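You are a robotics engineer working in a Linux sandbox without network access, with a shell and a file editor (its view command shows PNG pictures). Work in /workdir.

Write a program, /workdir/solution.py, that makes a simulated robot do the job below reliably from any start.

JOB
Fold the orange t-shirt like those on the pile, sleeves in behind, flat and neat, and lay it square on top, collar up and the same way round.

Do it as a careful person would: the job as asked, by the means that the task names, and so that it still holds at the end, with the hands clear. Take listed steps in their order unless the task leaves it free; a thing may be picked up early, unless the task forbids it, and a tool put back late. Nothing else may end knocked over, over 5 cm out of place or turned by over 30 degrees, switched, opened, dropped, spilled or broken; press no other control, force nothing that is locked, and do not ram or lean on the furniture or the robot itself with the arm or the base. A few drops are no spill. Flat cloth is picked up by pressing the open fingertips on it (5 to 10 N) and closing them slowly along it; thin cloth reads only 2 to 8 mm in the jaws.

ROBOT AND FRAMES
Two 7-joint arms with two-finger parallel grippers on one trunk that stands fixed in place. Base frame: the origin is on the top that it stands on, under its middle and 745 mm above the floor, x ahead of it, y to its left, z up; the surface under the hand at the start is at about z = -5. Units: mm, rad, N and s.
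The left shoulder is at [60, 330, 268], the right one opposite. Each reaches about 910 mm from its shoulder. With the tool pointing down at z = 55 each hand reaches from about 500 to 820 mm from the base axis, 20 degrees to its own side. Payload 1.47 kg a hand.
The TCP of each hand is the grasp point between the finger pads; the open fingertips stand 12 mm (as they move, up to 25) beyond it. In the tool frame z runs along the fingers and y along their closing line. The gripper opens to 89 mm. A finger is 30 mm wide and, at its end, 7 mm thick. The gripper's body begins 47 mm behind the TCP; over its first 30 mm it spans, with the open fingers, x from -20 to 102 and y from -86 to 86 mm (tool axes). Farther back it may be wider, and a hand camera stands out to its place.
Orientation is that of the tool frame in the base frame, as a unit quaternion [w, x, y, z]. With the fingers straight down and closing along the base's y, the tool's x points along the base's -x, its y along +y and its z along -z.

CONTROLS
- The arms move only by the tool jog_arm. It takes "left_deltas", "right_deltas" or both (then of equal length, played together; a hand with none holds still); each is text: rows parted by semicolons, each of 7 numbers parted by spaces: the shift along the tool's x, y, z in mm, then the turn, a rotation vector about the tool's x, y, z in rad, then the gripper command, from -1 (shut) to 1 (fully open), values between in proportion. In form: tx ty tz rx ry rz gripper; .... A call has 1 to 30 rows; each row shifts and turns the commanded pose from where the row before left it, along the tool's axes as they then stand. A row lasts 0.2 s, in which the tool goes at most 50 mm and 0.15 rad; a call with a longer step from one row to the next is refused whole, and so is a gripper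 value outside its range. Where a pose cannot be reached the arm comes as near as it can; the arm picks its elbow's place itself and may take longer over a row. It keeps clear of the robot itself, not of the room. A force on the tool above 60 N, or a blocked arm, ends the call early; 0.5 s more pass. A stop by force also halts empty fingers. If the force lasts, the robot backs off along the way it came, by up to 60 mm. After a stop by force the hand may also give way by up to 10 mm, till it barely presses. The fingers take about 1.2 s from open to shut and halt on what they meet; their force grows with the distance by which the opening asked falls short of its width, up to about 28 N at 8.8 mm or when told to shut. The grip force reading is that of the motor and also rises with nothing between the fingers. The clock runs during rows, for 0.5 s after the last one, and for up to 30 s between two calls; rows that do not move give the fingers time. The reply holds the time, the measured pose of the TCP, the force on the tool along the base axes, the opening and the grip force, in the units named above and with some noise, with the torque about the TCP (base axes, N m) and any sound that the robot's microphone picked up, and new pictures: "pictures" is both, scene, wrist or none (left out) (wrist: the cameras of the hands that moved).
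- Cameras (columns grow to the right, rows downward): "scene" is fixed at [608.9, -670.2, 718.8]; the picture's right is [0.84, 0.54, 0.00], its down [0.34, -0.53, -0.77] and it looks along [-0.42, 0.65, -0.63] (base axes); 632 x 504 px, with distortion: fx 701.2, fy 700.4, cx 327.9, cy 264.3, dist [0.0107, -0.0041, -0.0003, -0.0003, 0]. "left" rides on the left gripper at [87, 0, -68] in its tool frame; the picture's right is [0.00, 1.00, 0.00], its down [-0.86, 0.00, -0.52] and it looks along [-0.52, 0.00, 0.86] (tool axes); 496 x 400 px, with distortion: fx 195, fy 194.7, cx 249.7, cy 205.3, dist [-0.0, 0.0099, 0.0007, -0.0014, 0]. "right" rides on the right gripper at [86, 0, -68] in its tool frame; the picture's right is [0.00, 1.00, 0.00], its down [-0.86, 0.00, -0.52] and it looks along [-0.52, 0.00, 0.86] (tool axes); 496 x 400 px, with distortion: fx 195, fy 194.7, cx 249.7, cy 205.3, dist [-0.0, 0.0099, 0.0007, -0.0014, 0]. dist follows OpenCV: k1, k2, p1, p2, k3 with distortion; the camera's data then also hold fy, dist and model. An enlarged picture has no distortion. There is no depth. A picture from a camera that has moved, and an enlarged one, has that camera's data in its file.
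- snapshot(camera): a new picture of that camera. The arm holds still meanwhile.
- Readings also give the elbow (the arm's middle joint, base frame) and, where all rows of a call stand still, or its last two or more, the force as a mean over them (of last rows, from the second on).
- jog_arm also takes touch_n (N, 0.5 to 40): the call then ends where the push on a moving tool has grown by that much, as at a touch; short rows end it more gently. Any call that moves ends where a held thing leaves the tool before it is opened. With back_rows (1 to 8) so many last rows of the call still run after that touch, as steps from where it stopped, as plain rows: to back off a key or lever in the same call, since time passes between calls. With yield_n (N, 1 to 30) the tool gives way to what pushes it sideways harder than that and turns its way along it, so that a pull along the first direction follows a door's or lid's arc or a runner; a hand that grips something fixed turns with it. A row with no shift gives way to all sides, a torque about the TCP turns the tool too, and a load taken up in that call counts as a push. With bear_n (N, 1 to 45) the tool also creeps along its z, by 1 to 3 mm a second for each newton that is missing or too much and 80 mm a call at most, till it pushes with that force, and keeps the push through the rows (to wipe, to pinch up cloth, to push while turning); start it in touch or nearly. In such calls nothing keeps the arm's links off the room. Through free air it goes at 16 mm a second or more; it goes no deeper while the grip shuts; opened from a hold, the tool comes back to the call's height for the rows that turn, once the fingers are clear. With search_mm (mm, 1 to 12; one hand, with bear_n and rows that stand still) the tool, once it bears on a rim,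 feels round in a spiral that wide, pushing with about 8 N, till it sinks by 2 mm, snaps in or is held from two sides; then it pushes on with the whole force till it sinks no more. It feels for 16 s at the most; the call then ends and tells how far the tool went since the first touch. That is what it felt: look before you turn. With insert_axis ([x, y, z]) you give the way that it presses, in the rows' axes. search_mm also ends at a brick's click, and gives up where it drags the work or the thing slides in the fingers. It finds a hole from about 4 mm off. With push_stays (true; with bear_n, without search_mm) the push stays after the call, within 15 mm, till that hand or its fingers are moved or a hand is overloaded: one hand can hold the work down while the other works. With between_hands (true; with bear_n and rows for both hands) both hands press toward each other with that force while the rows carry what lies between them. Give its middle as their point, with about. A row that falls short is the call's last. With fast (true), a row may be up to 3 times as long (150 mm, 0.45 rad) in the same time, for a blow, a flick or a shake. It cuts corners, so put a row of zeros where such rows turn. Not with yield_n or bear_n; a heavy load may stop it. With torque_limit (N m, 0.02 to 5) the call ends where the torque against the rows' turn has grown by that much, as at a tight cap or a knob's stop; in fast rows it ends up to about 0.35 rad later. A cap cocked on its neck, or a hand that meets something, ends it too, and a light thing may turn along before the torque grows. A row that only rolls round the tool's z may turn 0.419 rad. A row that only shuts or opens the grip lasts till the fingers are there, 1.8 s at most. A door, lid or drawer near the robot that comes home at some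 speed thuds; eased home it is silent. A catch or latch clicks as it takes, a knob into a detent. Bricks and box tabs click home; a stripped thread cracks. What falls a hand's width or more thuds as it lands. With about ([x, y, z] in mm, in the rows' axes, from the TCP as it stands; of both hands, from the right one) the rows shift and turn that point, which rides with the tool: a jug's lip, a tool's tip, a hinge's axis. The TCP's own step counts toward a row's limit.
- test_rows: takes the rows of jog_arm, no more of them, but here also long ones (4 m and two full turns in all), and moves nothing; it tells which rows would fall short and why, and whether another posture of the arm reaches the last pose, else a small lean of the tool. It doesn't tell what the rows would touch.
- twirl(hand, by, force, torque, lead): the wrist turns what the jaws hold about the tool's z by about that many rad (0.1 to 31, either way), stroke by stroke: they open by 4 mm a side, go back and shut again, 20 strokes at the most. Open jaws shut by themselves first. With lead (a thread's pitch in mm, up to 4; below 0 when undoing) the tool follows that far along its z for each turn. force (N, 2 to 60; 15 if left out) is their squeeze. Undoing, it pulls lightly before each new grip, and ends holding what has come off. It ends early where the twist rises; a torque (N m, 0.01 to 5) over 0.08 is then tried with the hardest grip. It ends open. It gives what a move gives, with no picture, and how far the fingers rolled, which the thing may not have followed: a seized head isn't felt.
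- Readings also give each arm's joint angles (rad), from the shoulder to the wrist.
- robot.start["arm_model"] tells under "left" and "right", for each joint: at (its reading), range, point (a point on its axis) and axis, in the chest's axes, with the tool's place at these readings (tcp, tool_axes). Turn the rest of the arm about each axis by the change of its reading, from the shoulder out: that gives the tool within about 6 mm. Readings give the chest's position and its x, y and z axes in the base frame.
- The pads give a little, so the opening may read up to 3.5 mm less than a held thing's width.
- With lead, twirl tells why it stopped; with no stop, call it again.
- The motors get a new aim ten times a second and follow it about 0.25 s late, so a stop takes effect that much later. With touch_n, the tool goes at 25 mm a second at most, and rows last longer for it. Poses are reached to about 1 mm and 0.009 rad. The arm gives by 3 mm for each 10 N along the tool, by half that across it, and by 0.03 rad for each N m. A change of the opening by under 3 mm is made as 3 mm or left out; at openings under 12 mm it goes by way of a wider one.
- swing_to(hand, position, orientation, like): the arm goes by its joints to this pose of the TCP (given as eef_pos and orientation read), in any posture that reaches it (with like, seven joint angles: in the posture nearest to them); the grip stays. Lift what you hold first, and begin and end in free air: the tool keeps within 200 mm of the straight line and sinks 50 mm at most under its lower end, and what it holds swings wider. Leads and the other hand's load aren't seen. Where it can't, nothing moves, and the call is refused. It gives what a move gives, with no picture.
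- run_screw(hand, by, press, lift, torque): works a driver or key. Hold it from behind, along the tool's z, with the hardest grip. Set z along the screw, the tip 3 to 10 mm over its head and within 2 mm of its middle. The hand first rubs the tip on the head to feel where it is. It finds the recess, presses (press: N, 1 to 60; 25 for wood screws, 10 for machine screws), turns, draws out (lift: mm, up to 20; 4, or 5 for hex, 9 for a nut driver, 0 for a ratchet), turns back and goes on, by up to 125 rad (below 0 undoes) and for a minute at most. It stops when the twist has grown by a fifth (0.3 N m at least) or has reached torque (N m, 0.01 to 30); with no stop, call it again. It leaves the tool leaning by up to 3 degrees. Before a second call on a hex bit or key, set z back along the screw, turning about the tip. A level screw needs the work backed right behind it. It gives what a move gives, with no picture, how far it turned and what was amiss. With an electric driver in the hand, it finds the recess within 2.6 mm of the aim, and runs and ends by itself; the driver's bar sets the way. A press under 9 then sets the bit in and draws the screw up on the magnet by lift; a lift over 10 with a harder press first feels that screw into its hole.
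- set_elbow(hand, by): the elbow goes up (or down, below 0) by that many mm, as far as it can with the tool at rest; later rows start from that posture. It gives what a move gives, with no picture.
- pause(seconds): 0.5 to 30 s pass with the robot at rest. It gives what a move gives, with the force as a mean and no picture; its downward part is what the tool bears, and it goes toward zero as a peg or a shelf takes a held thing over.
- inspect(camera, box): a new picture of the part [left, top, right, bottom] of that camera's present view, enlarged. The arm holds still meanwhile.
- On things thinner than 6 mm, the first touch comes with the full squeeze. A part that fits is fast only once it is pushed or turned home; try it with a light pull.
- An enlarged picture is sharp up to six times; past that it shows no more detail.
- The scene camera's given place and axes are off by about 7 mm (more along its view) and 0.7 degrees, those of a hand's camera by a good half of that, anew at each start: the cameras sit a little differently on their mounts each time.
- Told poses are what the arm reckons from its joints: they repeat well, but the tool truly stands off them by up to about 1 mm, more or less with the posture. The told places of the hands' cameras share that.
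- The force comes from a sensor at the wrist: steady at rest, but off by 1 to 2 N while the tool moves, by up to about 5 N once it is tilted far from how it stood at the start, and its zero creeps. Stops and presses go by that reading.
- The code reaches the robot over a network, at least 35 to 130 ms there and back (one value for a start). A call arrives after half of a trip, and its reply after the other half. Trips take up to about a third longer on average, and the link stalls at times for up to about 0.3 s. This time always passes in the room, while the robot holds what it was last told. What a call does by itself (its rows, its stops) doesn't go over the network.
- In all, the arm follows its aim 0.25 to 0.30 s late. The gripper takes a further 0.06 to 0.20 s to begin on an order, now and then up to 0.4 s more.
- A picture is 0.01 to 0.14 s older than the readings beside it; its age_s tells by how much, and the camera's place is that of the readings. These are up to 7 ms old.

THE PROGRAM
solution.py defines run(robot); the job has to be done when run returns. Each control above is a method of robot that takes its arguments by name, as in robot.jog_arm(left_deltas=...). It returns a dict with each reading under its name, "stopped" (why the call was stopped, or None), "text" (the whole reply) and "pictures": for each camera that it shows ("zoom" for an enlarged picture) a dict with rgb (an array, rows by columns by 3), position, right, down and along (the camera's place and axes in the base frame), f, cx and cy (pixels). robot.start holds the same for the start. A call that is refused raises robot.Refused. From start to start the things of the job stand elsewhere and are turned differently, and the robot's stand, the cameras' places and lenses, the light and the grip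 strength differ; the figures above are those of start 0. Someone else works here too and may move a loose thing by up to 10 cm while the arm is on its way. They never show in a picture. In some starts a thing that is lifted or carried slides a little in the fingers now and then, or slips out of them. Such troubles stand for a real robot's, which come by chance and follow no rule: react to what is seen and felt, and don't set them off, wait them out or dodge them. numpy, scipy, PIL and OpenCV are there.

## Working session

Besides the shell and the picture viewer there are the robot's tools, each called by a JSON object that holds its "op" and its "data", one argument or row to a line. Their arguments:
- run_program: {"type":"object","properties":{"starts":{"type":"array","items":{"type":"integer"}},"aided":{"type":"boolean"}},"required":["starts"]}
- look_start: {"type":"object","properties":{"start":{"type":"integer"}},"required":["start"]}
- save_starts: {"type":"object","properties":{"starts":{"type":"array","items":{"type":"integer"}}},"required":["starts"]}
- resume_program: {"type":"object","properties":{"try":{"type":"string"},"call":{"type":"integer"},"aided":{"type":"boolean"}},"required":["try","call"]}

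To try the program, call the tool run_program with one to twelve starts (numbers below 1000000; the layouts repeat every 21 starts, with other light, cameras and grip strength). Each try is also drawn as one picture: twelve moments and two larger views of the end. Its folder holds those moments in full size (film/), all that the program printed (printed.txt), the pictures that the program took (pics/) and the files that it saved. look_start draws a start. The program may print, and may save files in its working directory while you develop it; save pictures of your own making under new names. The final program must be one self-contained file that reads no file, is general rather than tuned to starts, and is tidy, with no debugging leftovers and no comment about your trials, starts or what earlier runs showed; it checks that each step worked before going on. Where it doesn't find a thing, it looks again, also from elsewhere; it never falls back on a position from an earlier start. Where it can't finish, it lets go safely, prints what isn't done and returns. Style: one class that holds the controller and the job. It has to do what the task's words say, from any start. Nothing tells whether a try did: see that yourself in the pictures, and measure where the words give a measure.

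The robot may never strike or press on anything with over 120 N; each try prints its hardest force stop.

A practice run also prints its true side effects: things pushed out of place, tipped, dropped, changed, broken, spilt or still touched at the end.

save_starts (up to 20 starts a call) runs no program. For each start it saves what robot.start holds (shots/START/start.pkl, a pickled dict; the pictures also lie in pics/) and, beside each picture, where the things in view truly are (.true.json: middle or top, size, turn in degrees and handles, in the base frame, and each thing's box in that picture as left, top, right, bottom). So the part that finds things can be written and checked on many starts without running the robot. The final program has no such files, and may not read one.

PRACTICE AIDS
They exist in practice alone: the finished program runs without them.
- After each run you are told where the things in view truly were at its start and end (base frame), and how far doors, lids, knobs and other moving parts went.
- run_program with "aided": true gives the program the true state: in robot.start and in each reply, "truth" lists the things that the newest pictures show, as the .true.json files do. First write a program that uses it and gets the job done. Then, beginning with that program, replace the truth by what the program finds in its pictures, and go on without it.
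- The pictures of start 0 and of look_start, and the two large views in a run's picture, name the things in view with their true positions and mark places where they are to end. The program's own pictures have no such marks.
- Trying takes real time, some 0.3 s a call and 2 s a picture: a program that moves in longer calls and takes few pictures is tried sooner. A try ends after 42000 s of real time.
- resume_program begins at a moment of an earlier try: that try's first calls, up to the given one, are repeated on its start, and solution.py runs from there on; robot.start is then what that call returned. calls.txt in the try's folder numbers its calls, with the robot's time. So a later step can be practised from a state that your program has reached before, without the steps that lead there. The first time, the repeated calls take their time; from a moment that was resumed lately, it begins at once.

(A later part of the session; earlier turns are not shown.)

View /workdir/dev/m.png

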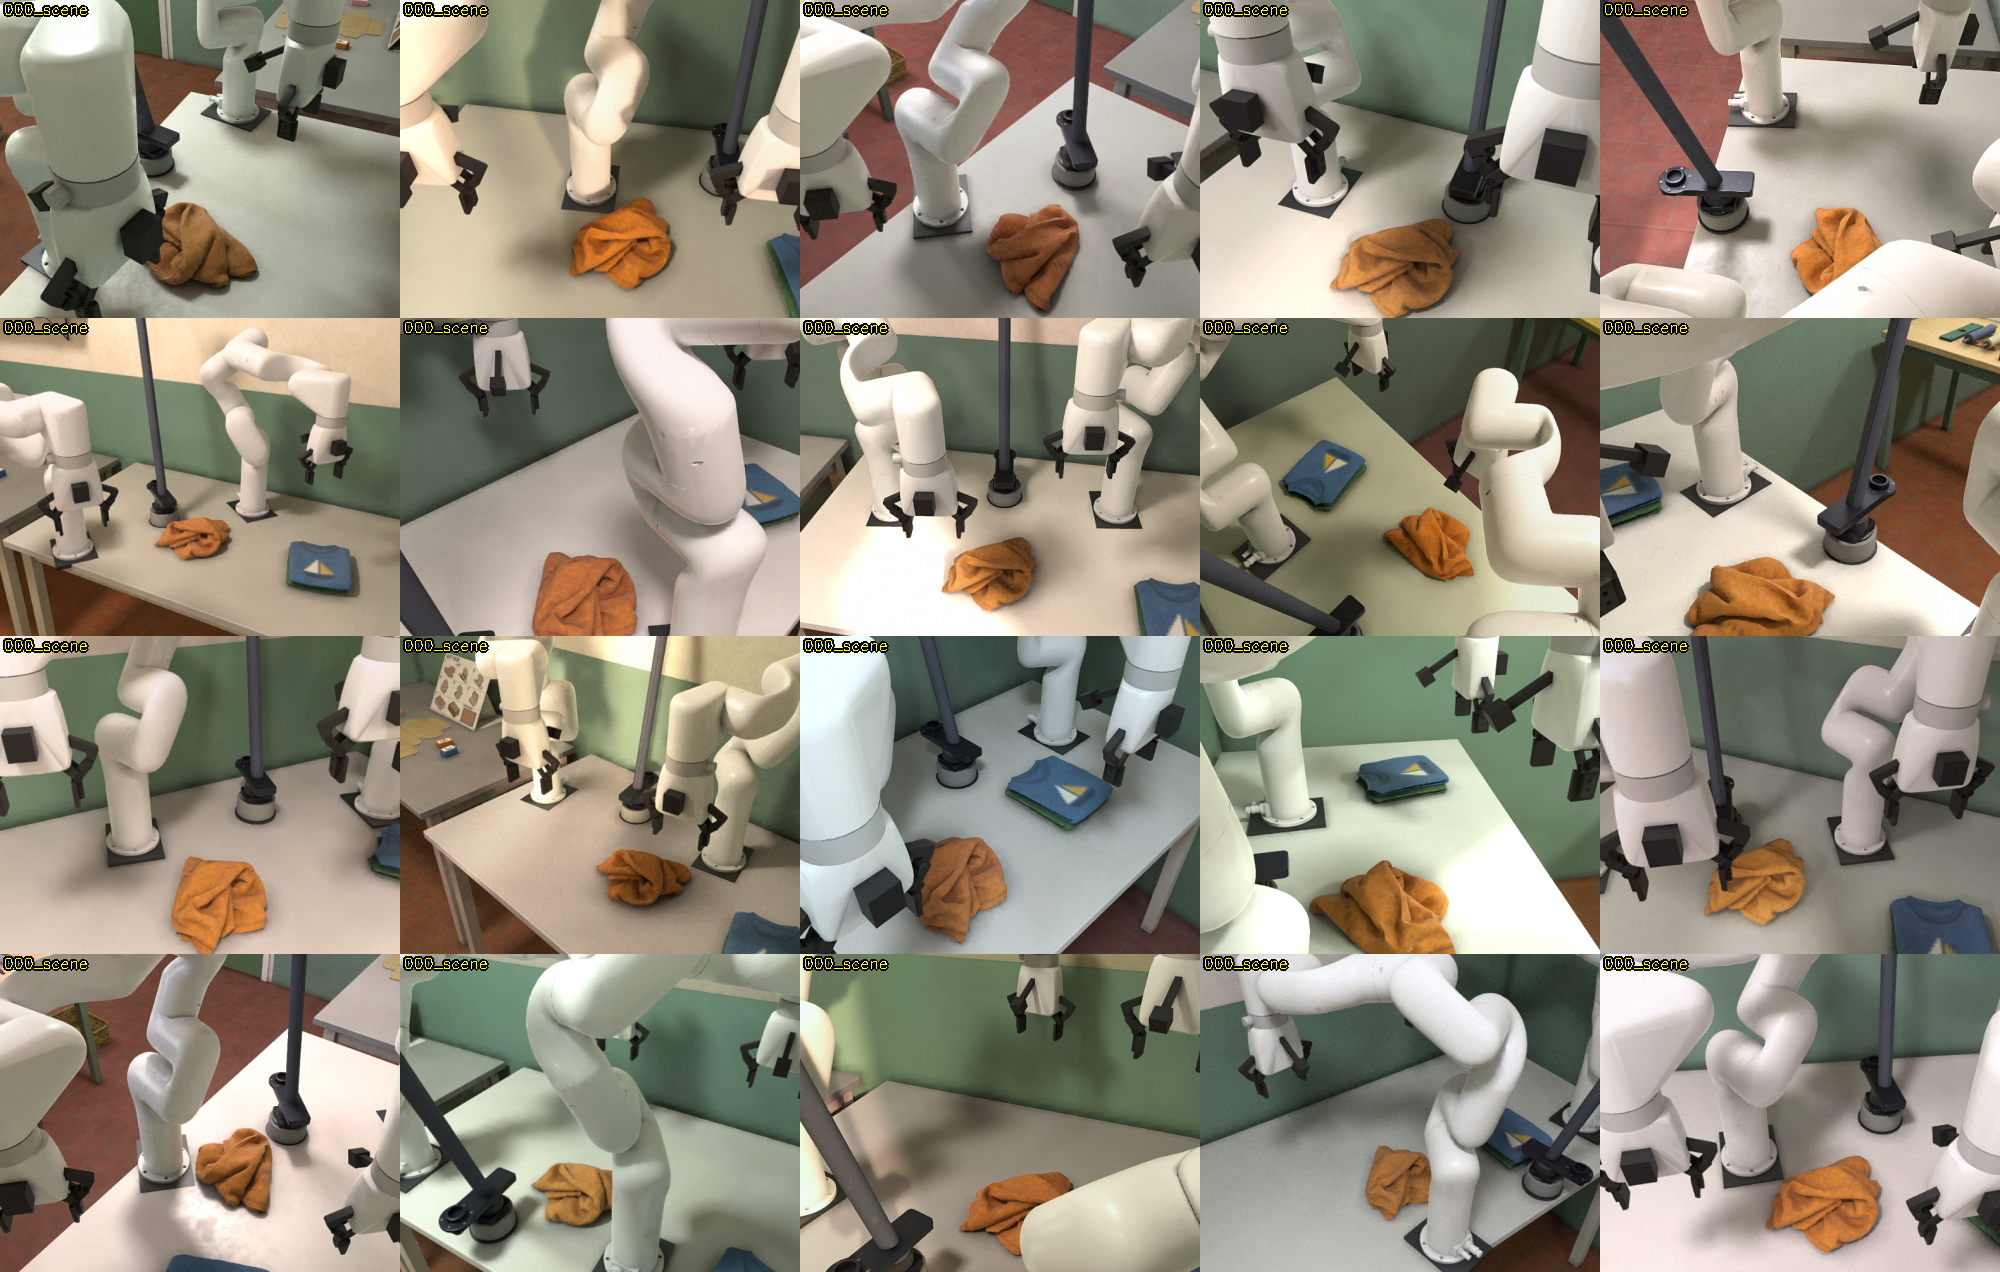

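View /workdir/dev/m2.png

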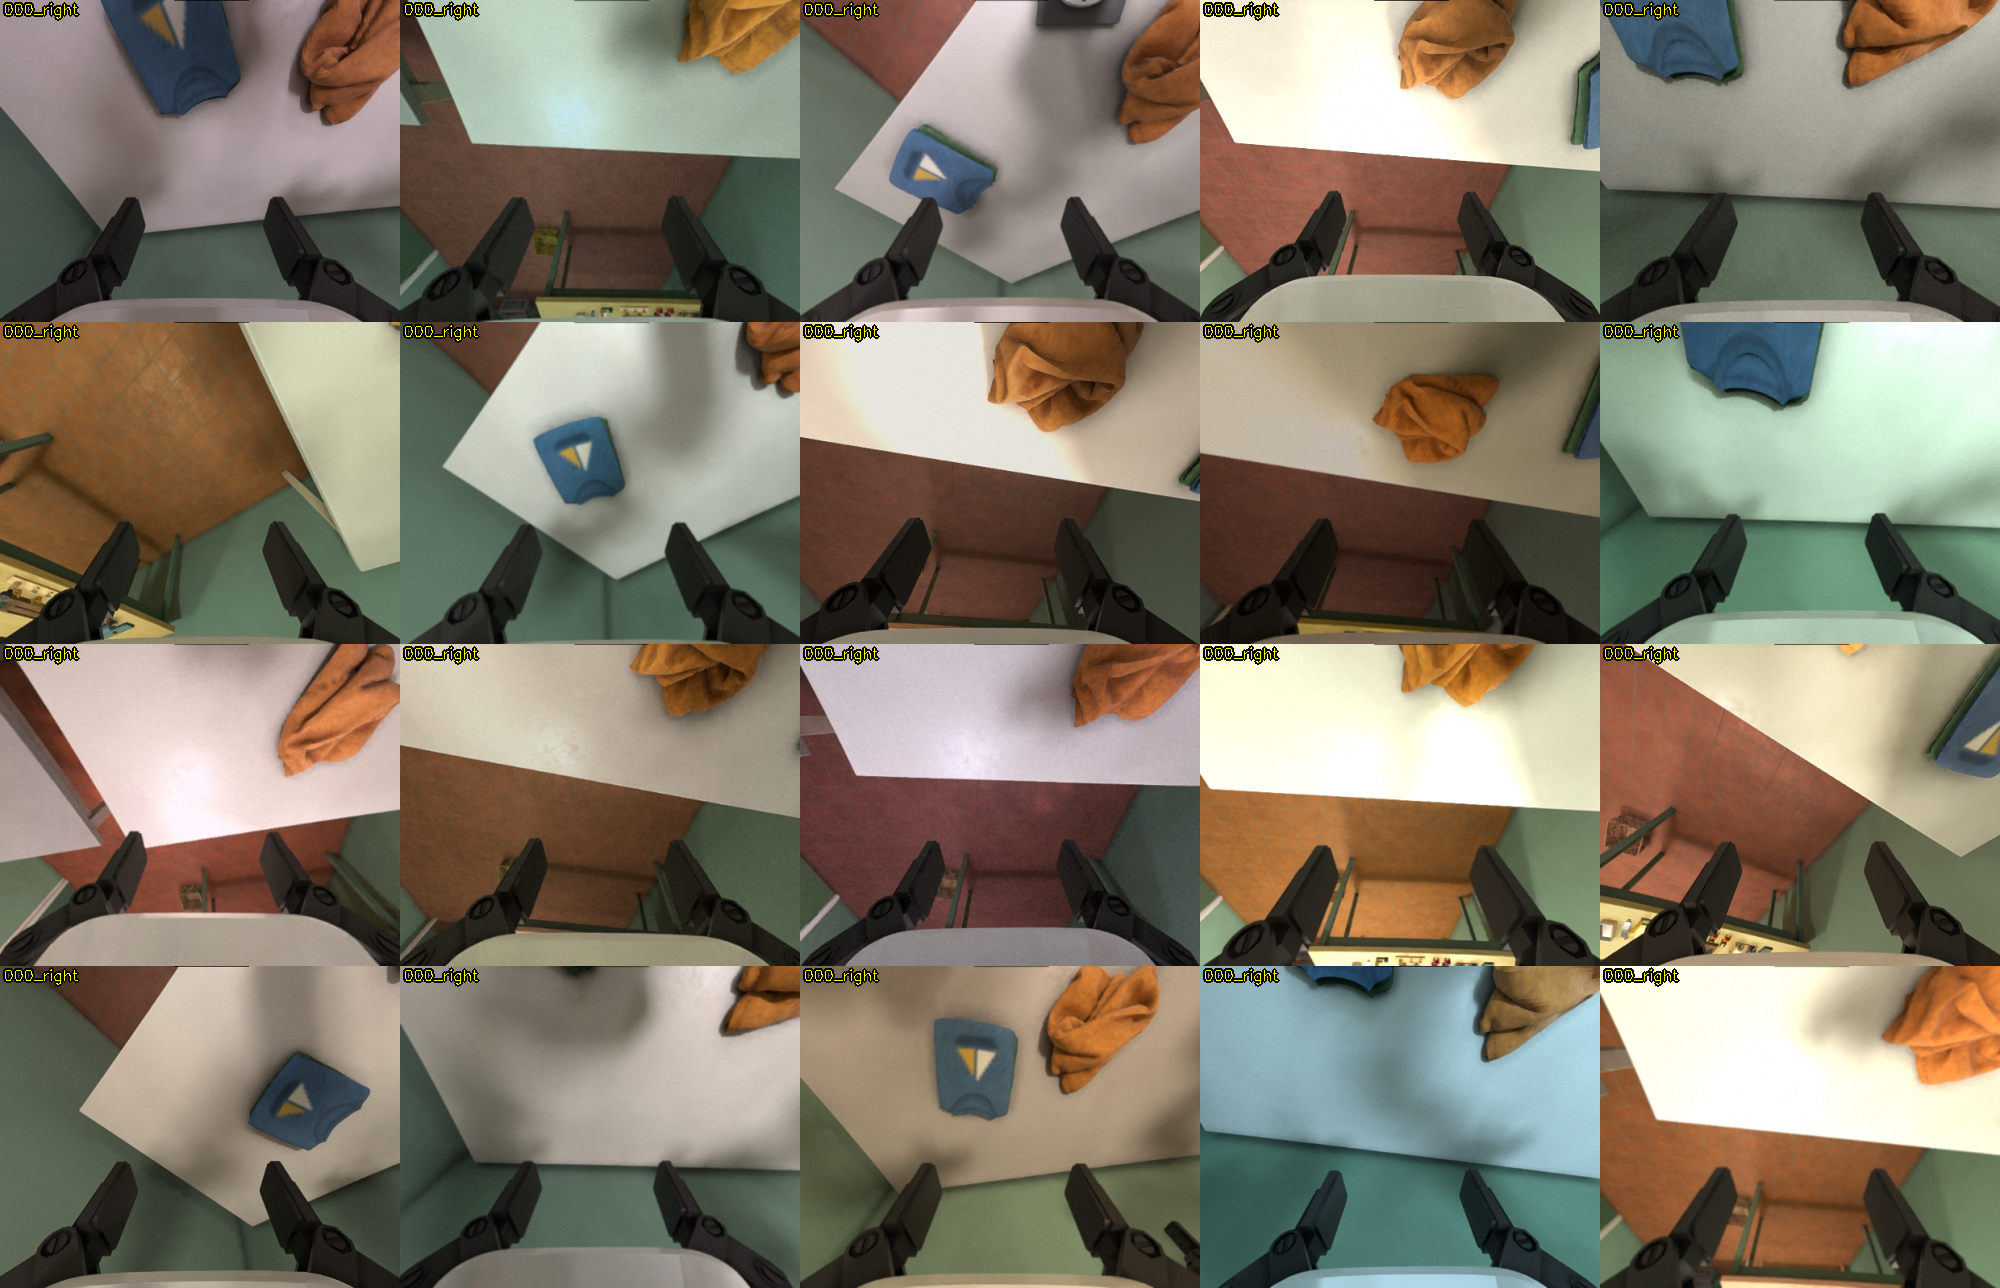

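```bash
cd /workdir; which gcc g++ cc clang; python3 -c "
import importlib
for m in ['torch','sklearn','skimage','numba','matplotlib','mujoco']:
    try: importlib.import_module(m); print(m,'ok')
    except Exception as e: print(m,'no')
"
cat > dev/base.py <<'E'
import time, pickle
import numpy as np, cv2
from scipy.spatial.transform import Rotation as Rot
HANDS=("left","right")
def tool(yaw, pitch=0.0):
    """tool x points along yaw (camera on that side); pitch>0 swings the fingers toward tool x"""
    c,s=np.cos(yaw),np.sin(yaw)
    R=np.array([[c,s,0],[s,-c,0],[0,0,-1.]])
    return R@Rot.from_rotvec([0,pitch,0]).as_matrix()
class Base:
    def __init__(s,robot):
        s.r=robot; s.last=robot.start; s.t0=time.time()
        s.grip={h:(1.0 if s.last[h+"_opening"]>60 else -1.0) for h in HANDS}
        s.n=0
    def pose(s,h):
        q=s.last[h+"_orientation"]
        return np.array(s.last[h+"_eef_pos"],float),Rot.from_quat([q[1],q[2],q[3],q[0]]).as_matrix()
    def log(s,m):
        l=s.last
        print(f"[{time.time()-s.t0:.0f}s t={l['t']}] {m} stop={l['stopped']} L={l['left_eef_pos']} o={l['left_opening']} F={l['left_contact_force']} R={l['right_eef_pos']} o={l['right_opening']} F={l['right_contact_force']}",flush=True)
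    def call(s,name,**kw):
        r=getattr(s.r,name)(**kw)
        if "left_eef_pos" in r: s.last=r
        return r
    def play(s,paths,**kw):
        """paths: hand -> list of (pos,R,grip), one per row"""
        n=len(next(iter(paths.values())))
        for a in range(0,n,30):
            args={}
            for h,path in paths.items():
                p,R=s.pose(h) if a==0 else path[a-1][:2]
                rows=[]
                for q,Q,g in path[a:a+30]:
                    rows.append(" ".join(f"{v:.4f}" for v in [*(R.T@(q-p)),*Rot.from_matrix(R.T@Q).as_rotvec(),g]))
                    p,R=q,Q; s.grip[h]=g
                args[h+"_deltas"]=";".join(rows)
            r=s.call("jog_arm",**args,**kw)
            if r["stopped"]: break
        return r
    def move(s,step=48,turn=0.145,**kw):
        """left=[(pos,R,grip),...] waypoints; None keeps"""
        ways={h:kw.pop(h) for h in HANDS if h in kw}
        ways={h:(w if isinstance(w,list) else [w]) for h,w in ways.items()}
        cur={h:(*s.pose(h),s.grip[h]) for h in ways}
        paths={h:[] for h in ways}
        for k in range(len(next(iter(ways.values())))):
            nxt={};n=1
            for h in ways:
                w=tuple(ways[h][k])+(None,None)
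                p,R,g=[c if v is None else v for v,c in zip(w,cur[h])]
                nxt[h]=(np.array(p,float),R,g)
                n=max(n,np.linalg.norm(nxt[h][0]-cur[h][0])/step,Rot.from_matrix(cur[h][1].T@R).magnitude()/turn)
            n=int(np.ceil(n))
            for h in ways:
                (p0,R0,g0),(p1,R1,g1)=cur[h],nxt[h]
                rv=Rot.from_matrix(R0.T@R1).as_rotvec()
                for i in range(1,n+1):
                    f=i/n
                    paths[h].append((p0+f*(p1-p0),R0@Rot.from_rotvec(f*rv).as_matrix(),g1))
            cur=nxt
        return s.play(paths,**kw)
    def save(s,name,r):
        pickle.dump(r,open(f"{name}.pkl","wb"))
E
cat > solution.py <<'E'
import sys,os
sys.path.insert(0,'/workdir/dev')
from base import *
def run(robot):
    print(os.getcwd())
    b=Base(robot)
    b.log("start")
    o=[t for t in robot.start["truth"] if t["name"].startswith("orange")][0]
    c=np.array(o["centre"])
    r=b.move(left=[([380,150,450],tool(np.pi+0.9)),([380,250,480],tool(-1.2,0.4))],right=[([380,-350,450],tool(np.pi-0.9)),([380,-350,480],tool(1.2,0.4))],pictures="both")
    b.log("up"); print(r["text"]); b.save("a",r)
    r=b.call("inspect",camera="right",box=[100,0,400,240]); b.log("insp"); print(r["text"]); b.save("b",r)
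    print({k:(v if k!='rgb' else v.shape) for k,v in r["pictures"]["zoom"].items()})
    r=b.move(right=[([c[0],c[1],200],tool(1.2)),([c[0],c[1],80],tool(1.2))]); b.log("over")
    r=b.move(right=([c[0],c[1],-10],),touch_n=6,pictures="both"); b.log("touch"); print(r["text"])
    r=b.move(right=[(None,None,g) for g in np.linspace(0.8,-1,6)],pictures="both"); b.log("shut"); print(r["text"])
    r=b.move(right=([c[0]+80,c[1],500],),pictures="both"); b.log("lift"); print(r["text"]); print(r["truth"])
    r=b.call("pause",seconds=2); b.log("pause")
E
```

```text
torch no
sklearn no
skimage no
numba no
matplotlib no
mujoco okwhich: no gcc in (/usr/local/sbin:/usr/local/bin:/usr/sbin:/usr/bin:/sbin:/bin)
which: no g++ in (/usr/local/sbin:/usr/local/bin:/usr/sbin:/usr/bin:/sbin:/bin)
which: no cc in (/usr/local/sbin:/usr/local/bin:/usr/sbin:/usr/bin:/sbin:/bin)
which: no clang in (/usr/local/sbin:/usr/local/bin:/usr/sbin:/usr/bin:/sbin:/bin)
```

{"op": "run_program", "data": {
  "starts": [0],
  "aided": true
}}

```text
start 0: the program ran to its end; ended at 19 s after 7 calls; force stops 0; side effects: none; picture: runs/003_start0/film.png
truly, at the start (base frame, mm): orange t-shirt middle [255.0, -180.0, 21.0], its own corners (two of the hem, then the upper outer ends) [[271.0, -169.0, -3.0], [204.0, -164.0, -3.0], [162.0, -161.0, 1.0], [353.0, -169.0, -4.0]], the middle of its top edge [161.0, -114.0, -3.0], 24% lying open; folded blue t-shirt middle [241.0, -515.0, 27.0], turned -67.0 degrees; folded green t-shirt middle [249.0, -501.0, 5.0], turned -70.0 degrees
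truly, at the end (base frame, mm): orange t-shirt middle [255.0, -180.0, 21.0], its own corners (two of the hem, then the upper outer ends) [[271.0, -169.0, -3.0], [204.0, -164.0, -3.0], [162.0, -161.0, 1.0], [353.0, -169.0, -4.0]], the middle of its top edge [161.0, -114.0, -3.0], 24% lying open; folded blue t-shirt middle [241.0, -515.0, 27.0], turned -67.0 degrees; folded green t-shirt middle [249.0, -501.0, 5.0], turned -70.0 degrees
oment: [0.06, 0.05, 0.01]
left_opening: 88.8
left_gripper_force: 0.0
left_joint angles: [0.342, -0.421, -0.065, 1.791, 0.162, 1.691, -1.419]
left_elbow: [-7.0, 356.8, 557.1]
right_eef_pos: [323.7, -274.5, 265.8]
right_orientation: [-0.035, 0.616, 0.785, 0.051]
right_contact_force: [0.3, 0.0, 0.0]
right_mean force: [0.35, 0.01, 0.12]
right_moment: [0.0, 0.05, 0.01]
right_opening: 0.0
right_gripper_force: 22.8
right_joint angles: [-2.112, -1.937, 0.482, 2.344, 0.981, 2.695, 3.067]
right_elbow: [230.1, -94.1, 207.2]
right joints allow a turn about the tool's z of: [0.0, -6.283]
chest position: [-0.1, -0.0, 267.9]
chest axes: [[1.0, 0.0, 0.0], [0.0, 1.0, 0.0], [0.0, 0.0, 1.0]]
[16s t=16.6] lift stop=None L=[379.6, 199.4, 465.3] o=88.8 F=[0.3, -0.3, -0.1] R=[323.7, -274.5, 265.8] o=0.0 F=[0.4, -0.1, 0.1]
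t: 16.6
left_eef_pos: [379.6, 199.4, 465.3]
left_orientation: [-0.057, -0.647, 0.756, -0.084]
left_contact_force: [0.3, -0.3, -0.1]
left_moment: [0.05, 0.05, 0.01]
left_opening: 88.8
left_gripper_force: 0.1
left_joint angles: [0.342, -0.421, -0.065, 1.791, 0.162, 1.691, -1.419]
left_elbow: [-7.0, 356.8, 557.1]
right_eef_pos: [323.7, -274.5, 265.8]
right_orientation: [-0.035, 0.616, 0.785, 0.051]
right_contact_force: [0.4, -0.1, 0.1]
right_moment: [0.02, 0.06, 0.01]
right_opening: 0.0
right_gripper_force: 22.5
right_joint angles: [-2.112, -1.937, 0.482, 2.344, 0.981, 2.695, 3.067]
right_elbow: [230.1, -94.1, 207.2]
right hand out of reach, approached as far as the arm can: row 1 (row 1: the arm would meet the robot's body; short by 42.0 mm and 0.0 rad)
right joints allow a turn about the tool's z of: [0.0, -6.283]
chest position: [-0.1, -0.0, 267.9]
chest axes: [[1.0, 0.0, 0.0], [0.0, 1.0, 0.0], [0.0, 0.0, 1.0]]
[{'name': 'orange t-shirt', 'centre': [255.0, -180.0, 21.0], 'corners': [[162.0, -250.0, 1.0], [283.0, -277.0, 27.0], [387.0, -152.0, 3.0], [186.0, -89.0, 3.0]], 'top_z': 68.0, 'own_corners': [[271.0, -169.0, -3.0], [204.0, -164.0, -3.0], [162.0, -161.0, 1.0], [353.0, -169.0, -4.0]], 'lies_open': 0.24, 'neck': [161.0, -114.0, -3.0]}, {'name': 'folded blue t-shirt', 'centre': [241.0, -515.0, 27.0], 'size': [189.0, 229.0, 21.0], 'yaw': -67.0, 'tilt': 0, 'foot_top_z': [16.0, 37.0]}, {'name': 'folded green t-shirt', 'centre': [249.0, -501.0, 5.0], 'size': [189.0, 229.0, 21.0], 'yaw': -70.0, 'tilt': 0, 'foot_top_z': [-7.0, 18.0]}]
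[18s t=19.2] pause stop=None L=[379.6, 199.5, 465.3] o=88.8 F=[0.2, -0.4, -0.1] R=[323.7, -274.5, 265.8] o=0.0 F=[0.3, -0.1, 0.1]
```

```bash
cd /workdir; ls -R runs/003_start0; cut -c1-330 runs/003_start0/printed.txt | head -90; cat runs/003_start0/calls.txt | cut -c1-300
```

```text
runs/003_start0:
a.pkl
b.pkl
calls.txt
film
film.png
pics
printed.txt
solution.py

runs/003_start0/film:
00_0s.png
01_0s.png
02_3s.png
03_3s.png
04_11s.png
05_11s.png
06_16s.png
07_16s.png
08_17s.png
09_17s.png
10_19s.png
11_19s.png

runs/003_start0/pics:
000_left.json
000_left.png
000_right.json
000_right.png
000_scene.json
000_scene.png
001_left.json
001_left.png
001_right.json
001_right.png
001_scene.json
001_scene.png
002_zoom.json
002_zoom.png
004_right.json
004_right.png
004_scene.json
004_scene.png
005_right.json
005_right.png
005_scene.json
005_scene.png
006_right.json
006_right.png
006_scene.json
006_scene.png
/workdir/runs/003_start0
[0s t=0.0] start stop=None L=[388.6, -48.6, 301.2] o=88.8 F=[0.0, 0.0, 0.0] R=[362.6, -471.1, 309.0] o=88.8 F=[0.0, 0.0, 0.0]
[3s t=2.8] up stop=None L=[379.7, 199.6, 465.5] o=88.8 F=[0.1, -0.2, 0.1] R=[380.6, -349.9, 459.5] o=88.8 F=[0.3, 0.2, 0.1]
t: 2.8
left_eef_pos: [379.7, 199.6, 465.5]
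left_orientation: [-0.057, -0.648, 0.755, -0.084]
left_contact_force: [0.1, -0.2, 0.1]
left_moment: [0.05, 0.02, 0.0]
left_opening: 88.8
left_gripper_force: 0.1
left_joint angles: [0.34, -0.422, -0.065, 1.792, 0.164, 1.689, -1.415]
left_elbow: [-7.0, 356.8, 557.1]
right_eef_pos: [380.6, -349.9, 459.5]
right_orientation: [-0.038, 0.586, 0.808, 0.059]
right_contact_force: [0.3, 0.2, 0.1]
right_moment: [-0.03, 0.05, 0.0]
right_opening: 88.8
right_gripper_force: 0.1
right_joint angles: [-2.414, -1.253, 0.49, 1.588, 1.011, 2.691, 3.06]
right_elbow: [272.9, -173.0, 403.9]
right hand out of reach, approached as far as the arm can: row 11 (row 11: the arm would meet the robot's body; short by 4.0 mm and 0.14 rad)
left joints allow a turn about the tool's z of: [1.745, -5.411]
right joints allow a turn about the tool's z of: [0.0, -6.283]
chest position: [-0.1, -0.0, 267.9]
chest axes: [[1.0, 0.0, 0.0], [0.0, 1.0, 0.0], [0.0, 0.0, 1.0]]
[4s t=2.8] insp stop=None L=[379.7, 199.6, 465.5] o=88.8 F=[0.1, -0.2, 0.1] R=[380.6, -349.9, 459.5] o=88.8 F=[0.3, 0.2, 0.1]
1.66 times; it has an f, cx and cy of its own
{'position': array([ 353.2, -277.5,  537.8]), 'right': array([0.9503, 0.3076, 0.0486]), 'down': array([ 0.2641, -0.8786,  0.398 ]), 'along': array([ 0.1651, -0.3654, -0.9161]), 'f': 322.9, 'cx': 246.6, 'cy': 336.7, 'age_s': 0.032, 'rgb': (394, 496, 3)}
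[4s t=3.6] over stop=None L=[379.7, 199.3, 465.4] o=88.8 F=[0.2, -0.4, -0.1] R=[366.6, -330.7, 430.9] o=88.8 F=[0.6, 0.0, 0.0]
[11s t=11.4] touch stop=None L=[379.6, 199.4, 465.3] o=88.8 F=[0.2, -0.4, 0.0] R=[323.7, -274.4, 266.0] o=88.8 F=[0.4, 0.0, 0.2]
t: 11.4
left_eef_pos: [379.6, 199.4, 465.3]
left_orientation: [-0.057, -0.647, 0.756, -0.084]
left_contact_force: [0.2, -0.4, 0.0]
left_moment: [0.06, 0.03, 0.01]
left_opening: 88.8
left_gripper_force: 0.0
left_joint angles: [0.342, -0.421, -0.065, 1.791, 0.162, 1.691, -1.419]
left_elbow: [-7.0, 356.8, 557.1]
right_eef_pos: [323.7, -274.4, 266.0]
right_orientation: [-0.036, 0.616, 0.785, 0.051]
right_contact_force: [0.4, 0.0, 0.2]
right_moment: [-0.01, 0.06, 0.01]
right_opening: 88.8
right_gripper_force: 0.1
right_joint angles: [-2.112, -1.936, 0.482, 2.344, 0.981, 2.695, 3.067]
right_elbow: [230.1, -94.1, 207.2]
right hand out of reach, approached as far as the arm can: row 4 (row 4: the arm would meet the robot's body; short by 12.0 mm and 0.0 rad)
right joints allow a turn about the tool's z of: [0.0, -6.283]
chest position: [-0.1, -0.0, 267.9]
chest axes: [[1.0, 0.0, 0.0], [0.0, 1.0, 0.0], [0.0, 0.0, 1.0]]
[14s t=15.8] shut stop=None L=[379.6, 199.5, 465.3] o=88.8 F=[0.3, -0.4, 0.0] R=[323.7, -274.5, 265.8] o=0.0 F=[0.3, 0.0, 0.0]
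t: 15.8
left_eef_pos: [379.6, 199.5, 465.3]
left_orientation: [-0.057, -0.647, 0.756, -0.084]
left_contact_force: [0.3, -0.4, 0.0]
left_mean force: [0.19, -0.41, -0.02]
left_moment: [0.06, 0.05, 0.01]
left_opening: 88.8
left_gripper_force: 0.0
left_joint angles: [0.342, -0.421, -0.065, 1.791, 0.162, 1.691, -1.419]
left_elbow: [-7.0, 356.8, 557.1]
right_eef_pos: [323.7, -274.5, 265.8]
right_orientation: [-0.035, 0.616, 0.785, 0.051]
right_contact_force: [0.3, 0.0, 0.0]
right_mean force: [0.35, 0.01, 0.12]
right_moment: [0.0, 0.05, 0.01]
right_opening: 0.0
right_gripper_force: 22.8
right_joint angles: [-2.112, -1.937, 0.482, 2.344, 0.981, 2.695, 3.067]
right_elbow: [230.1, -94.1, 207.2]
right joints allow a turn about the tool's z of: [0.0, -6.283]
chest position: [-0.1, -0.0, 267.9]
chest axes: [[1.0, 0.0, 0.0], [0.0, 1.0, 0.0], [0.0, 0.0, 1.0]]
[16s t=16.6] lift stop=None L=[379.6, 199.4, 465.3] o=88.8 F=[0.3, -0.3, -0.1] R=[323.7, -274.5, 265.8] o=0.0 F=[0.4, -0.1, 0.1]
t: 16.6
left_eef_pos: [379.6, 199.4, 465.3]
left_orientation: [-0.057, -0.647, 0.756, -0.084]
left_contact_force: [0.3, -0.3, -0.1]
left_moment: [0.05, 0.05, 0.01]
left_opening: 88.8
left_gripper_force: 0.1
left_joint angles: [0.342, -0.421, -0.065, 1.791, 0.162, 1.691, -1.419]
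left_elbow: [-7.0, 356.8, 557.1]
right_eef_pos: [323.7, -274.5, 265.8]
right_orientation: [-0.035, 0.616, 0.785, 0.051]
right_contact_force: [0.4, -0.1, 0.1]
right_moment: [0.02, 0.06, 0.01]
right_opening: 0.0
right_gripper_force: 22.5
1 2.8 s jog_arm
2 2.9 s inspect
3 3.6 s jog_arm
4 11.4 s jog_arm
5 15.8 s jog_arm
6 16.6 s jog_arm
7 19.2 s pause
```

View /workdir/runs/003_start0/film.png

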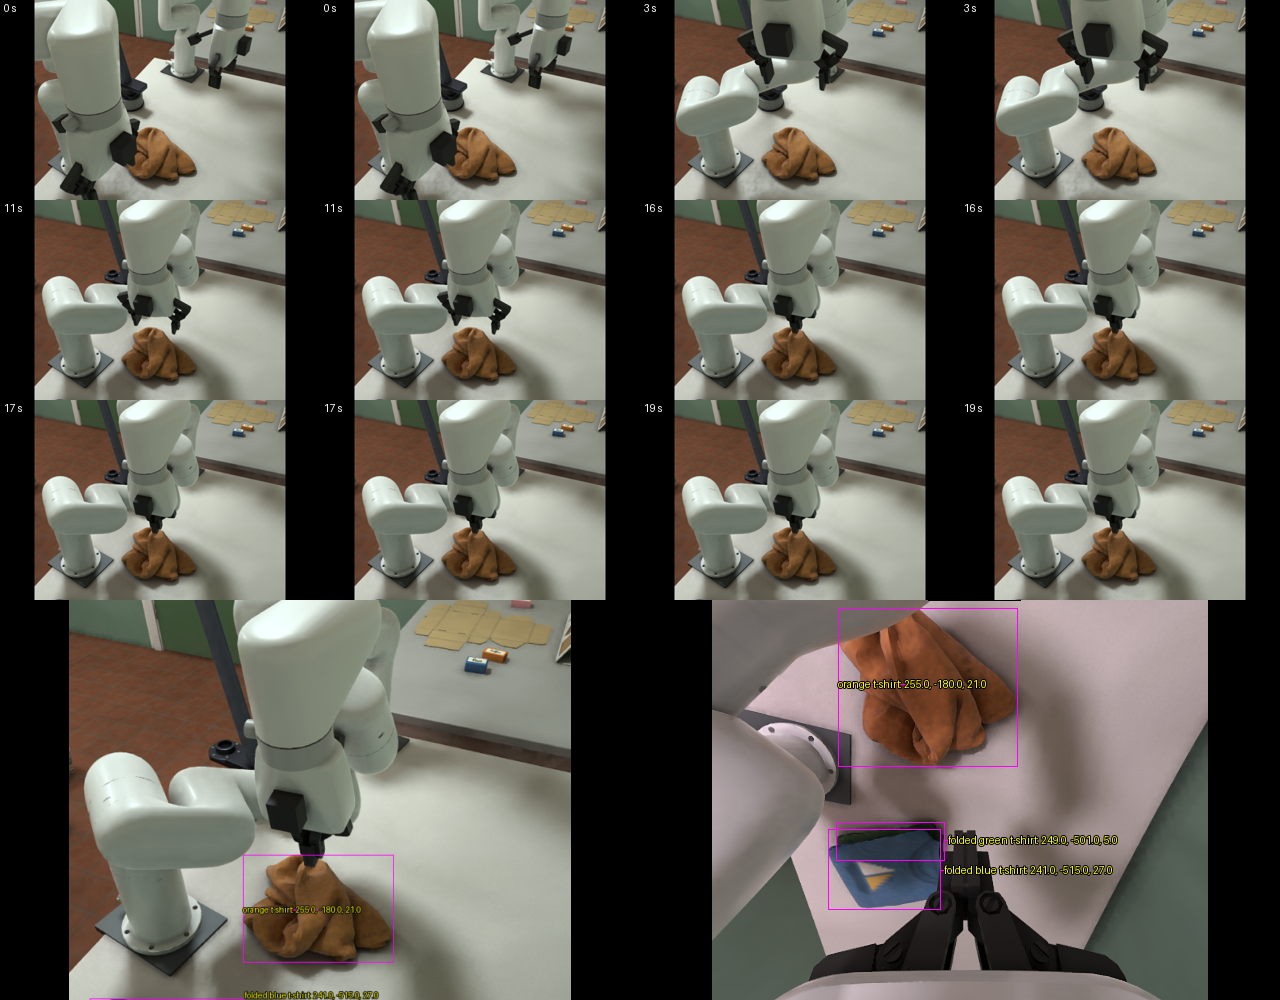

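```bash
cd /workdir; python3 -c "import mujoco;print(mujoco.__version__)"
cat >> dev/base.py <<'E'

class Kin:
    def __init__(s,model,chest):
        s.at=np.array(model["at"]); s.rng=np.array(model["range"])
        s.pt=np.array(model["point"])+chest; s.ax=np.array(model["axis"]); s.ax/=np.linalg.norm(s.ax,axis=1)[:,None]
        s.tcp=np.array(model["tcp"])+chest; s.R=np.array(model["tool_axes"]).T
    def fk(s,q):
        R=np.eye(3);t=np.zeros(3);P=[];A=[]
        for i in range(7):
            P.append(R@s.pt[i]+t);A.append(R@s.ax[i])
            Q=cv2.Rodrigues(s.ax[i]*(q[i]-s.at[i]))[0]
            t=t+R@(s.pt[i]-Q@s.pt[i]);R=R@Q
        return R@s.tcp+t,R@s.R,np.array(P),np.array(A)
    def ik(s,p,R,q=None):
        p=np.array(p,float)
        az=np.arctan2(p[1]-s.pt[0][1],p[0]-s.pt[0][0])
        yaw=np.arctan2(R[1,0],R[0,0])
        sg=np.sign(s.ax[0][2])
        if q is None: q=np.array([sg*az,-0.2,0,1.9,0,1.3,sg*((az-yaw+np.pi)%(2*np.pi)-np.pi)])
        q=np.array(q,float)
        for it in range(60):
            p0,R0,P,A=s.fk(q)
            e=np.r_[(p-p0)/300,cv2.Rodrigues(R@R0.T)[0].ravel()]
            if np.abs(e).max()<1e-3: break
            J=np.vstack([np.cross(A,p0-P).T/300,A.T]);J[:,2]*=0.0
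            d=J.T@np.linalg.solve(J@J.T+1e-3*np.eye(6),e)
            q=np.clip(q+d*min(1,0.4/np.abs(d).max()),s.rng[:,0]+0.05,s.rng[:,1]-0.05)
        return q,np.abs(e).max()
def quat(R):
    q=Rot.from_matrix(R).as_quat(); return [float(q[3]),*map(float,q[:3])]
def swing(b,h,p,R):
    k=b.kin[h]; q,e=k.ik(p,R)
    return b.call("swing_to",hand=h,position=[float(v) for v in p],orientation=quat(R),like=[float(v) for v in q])
E
python3 - <<'E'
import sys;sys.path.insert(0,'dev')
from base import *
np.set_printoptions(precision=2,suppress=True,linewidth=150)
s=pickle.load(open('shots/0/start.pkl','rb'))
for h in HANDS:
    k=Kin(s['arm_model'][h],np.array(s['chest position']))
    for p,yaw,pt in [([300,0,0],0,0),([300,-200,0],0,0),([300,200,500],0,0),([600,0,0],0,0),([350,0,600],0,0),([350,0,700],0,1.5),([350,0,500],0,0.5)]:
        q,e=k.ik(p,tool(yaw,pt)); print(h,p,q,e.round(3),k.fk(q)[2][3])
for i in range(20):
    s=pickle.load(open(f'shots/{i}/start.pkl','rb'))
    print(i,s['left_eef_pos'],s['right_eef_pos'],s['left_orientation'],s['left_joint angles'],s['right_joint angles'],s['pictures']['scene']['position'],s['pictures']['scene']['f'],s['pictures']['left']['f'],s['pictures']['left']['rgb'].shape)
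E
```

```text
3.10.0
left [300, 0, 0] [ 0.94  0.28  0.    2.48 -0.    0.39  0.94] 0.001 [137.16 223.98 535.19]
left [300, -200, 0] [ 1.15  0.69  0.    1.76 -0.    0.69  1.15] 0.001 [153.66 123.3  460.61]
left [300, 200, 500] [ 0.5  -0.5   0.    1.7   0.    1.94  0.5 ] 0.0 [-22.86 374.78 550.39]
left [600, 0, 0] [ 0.55  0.84  0.    1.48 -0.    0.82  0.55] 0.0 [276.43 197.83 423.78]
left [350, 0, 600] [ 0.85  0.44  0.    0.3  -0.    2.4   0.85] 0.111 [173.02 201.47 511.49]
left [350, 0, 700] [ 1.4  -0.39  0.    1.76 -1.47  1.42  1.36] 0.0 [ 49.73 390.98 559.16]
left [350, 0, 500] [ 1.08 -0.27  0.    1.67 -0.44  1.5   1.06] 0.0 [ 47.64 353.25 564.48]
right [300, 0, 0] [ 0.94  0.28  0.    2.48 -0.    0.39  0.94] 0.001 [ 136.98 -224.01  535.2 ]
right [300, -200, 0] [ 0.5  -0.03  0.    2.94 -0.    0.23  0.5 ] 0.0 [  97.56 -309.59  562.51]
right [300, 200, 500] [ 1.15  0.69  0.    0.3  -0.    2.14  1.15] 0.116 [ 153.34 -123.62  461.04]
right [600, 0, 0] [0.55 0.84 0.   1.48 0.   0.82 0.55] 0.0 [ 276.28 -197.74  423.83]
right [350, 0, 600] [ 0.85  0.44  0.    0.3  -0.    2.4   0.85] 0.111 [ 172.91 -201.37  511.44]
right [350, 0, 700] [ 1.41 -0.39  0.    1.76 -1.47  1.42  1.36] 0.0 [  49.71 -390.97  559.11]
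right [350, 0, 500] [ 1.08 -0.27  0.    1.67 -0.44  1.5   1.06] 0.0 [  47.62 -353.22  564.44]
0 [388.6, -48.6, 301.2] [362.6, -471.1, 309.0] [0.002, 0.003, 1.0, -0.001] [0.668, 0.073, 0.195, 1.747, -0.016, 1.319, -2.279] [-0.969, -0.55, 0.41, 2.267, 0.213, 1.391, 2.491] [ 608.9 -670.2  718.8] 701.2 195.0 (400, 496, 3)
1 [389.5, -40.5, 320.8] [410.3, -497.9, 317.8] [0.0, 0.0, 1.0, 0.0] [0.78, 0.056, 0.066, 1.707, -0.003, 1.379, -2.295] [-1.079, -0.365, 0.527, 2.093, 0.185, 1.37, 2.524] [ 769.1 -223.6  740.8] 635.8 195.0 (400, 496, 3)
2 [462.0, -25.3, 322.0] [290.2, -450.8, 263.9] [0.0, 0.0, 1.0, 0.0] [0.593, 0.204, 0.15, 1.52, -0.031, 1.419, -2.396] [-0.923, -0.826, 0.325, 2.569, 0.243, 1.375, 2.398] [ 727.7 -264.5  809.3] 701.2 195.0 (400, 496, 3)
3 [362.3, 148.6, 358.4] [351.4, -173.1, 329.1] [0.0, 0.0, 1.0, 0.0] [1.084, -0.468, -0.41, 2.07, -0.182, 1.506, -2.416] [1.07, -0.567, -0.428, 2.217, -0.227, 1.454, -2.412] [713.5 137.7 669.7] 701.2 195.0 (400, 496, 3)
4 [382.6, 83.5, 304.5] [433.1, -286.6, 286.7] [0.0, 0.0, 1.0, 0.0] [0.761, -0.25, -0.096, 2.08, -0.024, 1.309, -2.468] [1.445, -0.789, -0.974, 2.175, -0.628, 1.499, -2.449] [ 192.3 -542.2  801.4] 701.2 195.0 (400, 496, 3)
5 [441.4, 327.1, 299.3] [433.8, -329.8, 299.0] [0.0, 0.0, 1.0, 0.001] [-1.044, -0.545, 0.84, 2.15, 0.401, 1.391, 2.782] [1.363, -0.824, -0.962, 2.143, -0.646, 1.555, -2.539] [1330.4 -428.2  808. ] 701.2 195.0 (400, 496, 3)
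6 [490.8, -28.5, 264.2] [407.5, -508.4, 334.0] [0.0, 0.001, 1.0, 0.0] [0.45, 0.298, 0.29, 1.569, -0.087, 1.285, -2.391] [-1.103, -0.353, 0.52, 2.039, 0.176, 1.415, 2.503] [-347.7 -161.4  642.6] 701.2 195.0 (400, 496, 3)
7 [353.6, 168.0, 354.7] [445.3, -125.4, 277.4] [0.0, 0.0, 1.0, 0.0] [1.122, -0.55, -0.447, 2.124, -0.227, 1.522, -2.396] [0.792, -0.145, -0.286, 2.049, -0.044, 1.232, -2.616] [1078.3   23.1  866.2] 701.2 195.0 (400, 496, 3)
8 [488.7, 338.3, 312.7] [383.7, -76.9, 320.9] [0.0, 0.001, 1.0, 0.001] [1.6, -0.803, -1.138, 1.927, -0.714, 1.613, -2.562] [0.731, -0.232, -0.061, 2.018, -0.014, 1.356, -2.464] [-156.5 -337.1 1087.5] 701.2 195.0 (400, 496, 3)
9 [462.1, 30.9, 318.2] [460.9, -408.9, 253.9] [0.0, 0.0, 1.0, 0.0] [0.429, 0.075, 0.22, 1.696, -0.016, 1.374, -2.491] [-1.127, -0.34, 0.836, 2.19, 0.271, 1.197, 2.721] [530.6 392.8 640.9] 701.2 195.0 (400, 496, 3)
10 [462.1, -7.3, 349.6] [384.6, -455.7, 314.5] [0.0, 0.001, 1.0, 0.0] [0.501, 0.175, 0.223, 1.484, -0.038, 1.489, -2.417] [-1.037, -0.529, 0.518, 2.211, 0.255, 1.408, 2.52] [ 946.2 -351.7  618.6] 692.1 195.0 (400, 496, 3)
11 [416.8, 334.1, 315.8] [462.1, -12.2, 351.3] [0.0, 0.0, 1.0, 0.0] [1.028, -0.644, -0.77, 2.169, -0.433, 1.477, -2.728] [0.466, 0.127, 0.222, 1.538, -0.028, 1.48, -2.454] [1068.4  598.2  834.8] 701.2 195.0 (400, 496, 3)
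12 [462.6, -8.6, 283.5] [439.9, -477.8, 303.9] [0.0, 0.0, 1.0, 0.0] [0.572, 0.166, 0.138, 1.681, -0.023, 1.297, -2.426] [-1.29, -0.361, 0.784, 2.068, 0.26, 1.342, 2.541] [ 710.1 -569.4  713.6] 696.3 195.0 (400, 496, 3)
13 [432.7, 164.2, 264.6] [434.9, -157.1, 298.7] [0.0, 0.0, 1.0, 0.0] [0.846, -0.248, -0.389, 2.175, -0.099, 1.199, -2.637] [1.152, -0.283, -0.635, 2.068, -0.173, 1.309, -2.56] [ 142.7 -606.   537.9] 701.2 195.0 (400, 496, 3)
14 [385.6, 316.6, 346.8] [462.6, -18.2, 341.4] [-0.001, -0.001, 1.0, 0.0] [1.045, -0.73, -0.667, 2.154, -0.426, 1.599, -2.639] [0.506, 0.11, 0.166, 1.587, -0.019, 1.445, -2.468] [842.8  71.3 746. ] 701.2 195.0 (400, 496, 3)
15 [461.8, -35.6, 235.1] [379.4, -516.5, 297.2] [0.0, 0.0, 1.0, 0.0] [0.63, 0.241, 0.122, 1.721, -0.031, 1.182, -2.381] [-1.077, -0.421, 0.456, 2.206, 0.187, 1.321, 2.438] [ 795.4 -345.5  848.7] 701.2 195.0 (400, 496, 3)
16 [453.9, -91.0, 271.3] [371.7, -496.9, 314.7] [0.0, -0.001, 1.0, 0.0] [0.738, 0.351, 0.101, 1.464, -0.035, 1.33, -2.299] [-1.054, -0.487, 0.445, 2.203, 0.206, 1.386, 2.447] [-378.3 -498.8  694. ] 578.1 195.0 (400, 496, 3)
17 [572.7, 67.4, 266.6] [369.0, -279.4, 347.4] [0.0, 0.0, 1.0, 0.0] [0.073, 0.386, 0.506, 1.478, -0.188, 1.326, -2.548] [1.08, -0.74, -0.602, 2.187, -0.393, 1.595, -2.541] [-325.2 -423.3  612.5] 701.2 195.0 (400, 496, 3)
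18 [442.4, 473.5, 343.6] [462.6, 9.0, 338.2] [-0.002, 0.0, 1.0, 0.0] [-0.913, -0.269, 0.476, 1.953, 0.122, 1.433, 2.672] [0.511, 0.173, 0.215, 1.517, -0.037, 1.456, -2.416] [-332.3  862.9  902.5] 701.2 195.0 (400, 496, 3)
19 [458.9, -64.7, 230.6] [339.2, -458.2, 259.3] [0.001, 0.0, 1.0, 0.0] [0.698, 0.305, 0.096, 1.644, -0.031, 1.192, -2.339] [-1.073, -0.686, 0.513, 2.466, 0.326, 1.309, 2.393] [ 747.9 -331.1  743.5] 701.2 195.0 (400, 496, 3)
```

```bash
cd /workdir; cat >> dev/base.py <<'E'
def project(pic,P):
    P=np.asarray(P,float)-pic["position"]
    z=P@pic["along"]; zz=np.maximum(z,1e-3)
    x=P@pic["right"]/zz;y=P@pic["down"]/zz
    if "dist" in pic:
        k1,k2,p1,p2,k3=pic["dist"];r=np.minimum(x*x+y*y,4)
        g=1+r*(k1+r*(k2+r*k3))
        x,y=x*g+2*p1*x*y+p2*(r+2*x*x),y*g+p1*(r+2*y*y)+2*p2*x*y
    return np.stack([np.where(z>1,pic["f"]*x+pic["cx"],-1e4),pic.get("fy",pic["f"])*y+pic["cy"]],-1)
def ortho(pic,z,x0=-150,x1=900,y0=-900,y1=900,res=2):
    X,Y=np.meshgrid(np.arange(x1,x0,-res),np.arange(y1,y0,-res),indexing="ij")
    uv=project(pic,np.stack([X,Y,X*0+z],-1)).astype(np.float32)
    return cv2.remap(pic["rgb"],uv[...,0],uv[...,1],cv2.INTER_LINEAR)
def mk(robot):
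    b=Base(robot)
    s=robot.start if "arm_model" in robot.start else pickle.load(open('/workdir/shots/0/start.pkl','rb'))
    b.kin={h:Kin(s["arm_model"][h],np.array(s["chest position"])) for h in HANDS}
    return b
E
cat > solution.py <<'E'
import sys,os
sys.path.insert(0,'/workdir/dev')
from base import *
def run(robot):
    b=mk(robot)
    hs=HANDS if b.pose("left")[0][1]+b.pose("right")[0][1]<0 else HANDS[::-1]
    for h in hs:
        sg=1 if h=="left" else -1
        r=swing(b,h,[330,sg*260,530],tool(0,0.35)); b.log("swing"); print(r[h+"_joint angles"])
    for h in HANDS:
        r=b.call("snapshot",camera=h); b.save(h,r)
    b.log("end")
E
```

```text
(no output)
```

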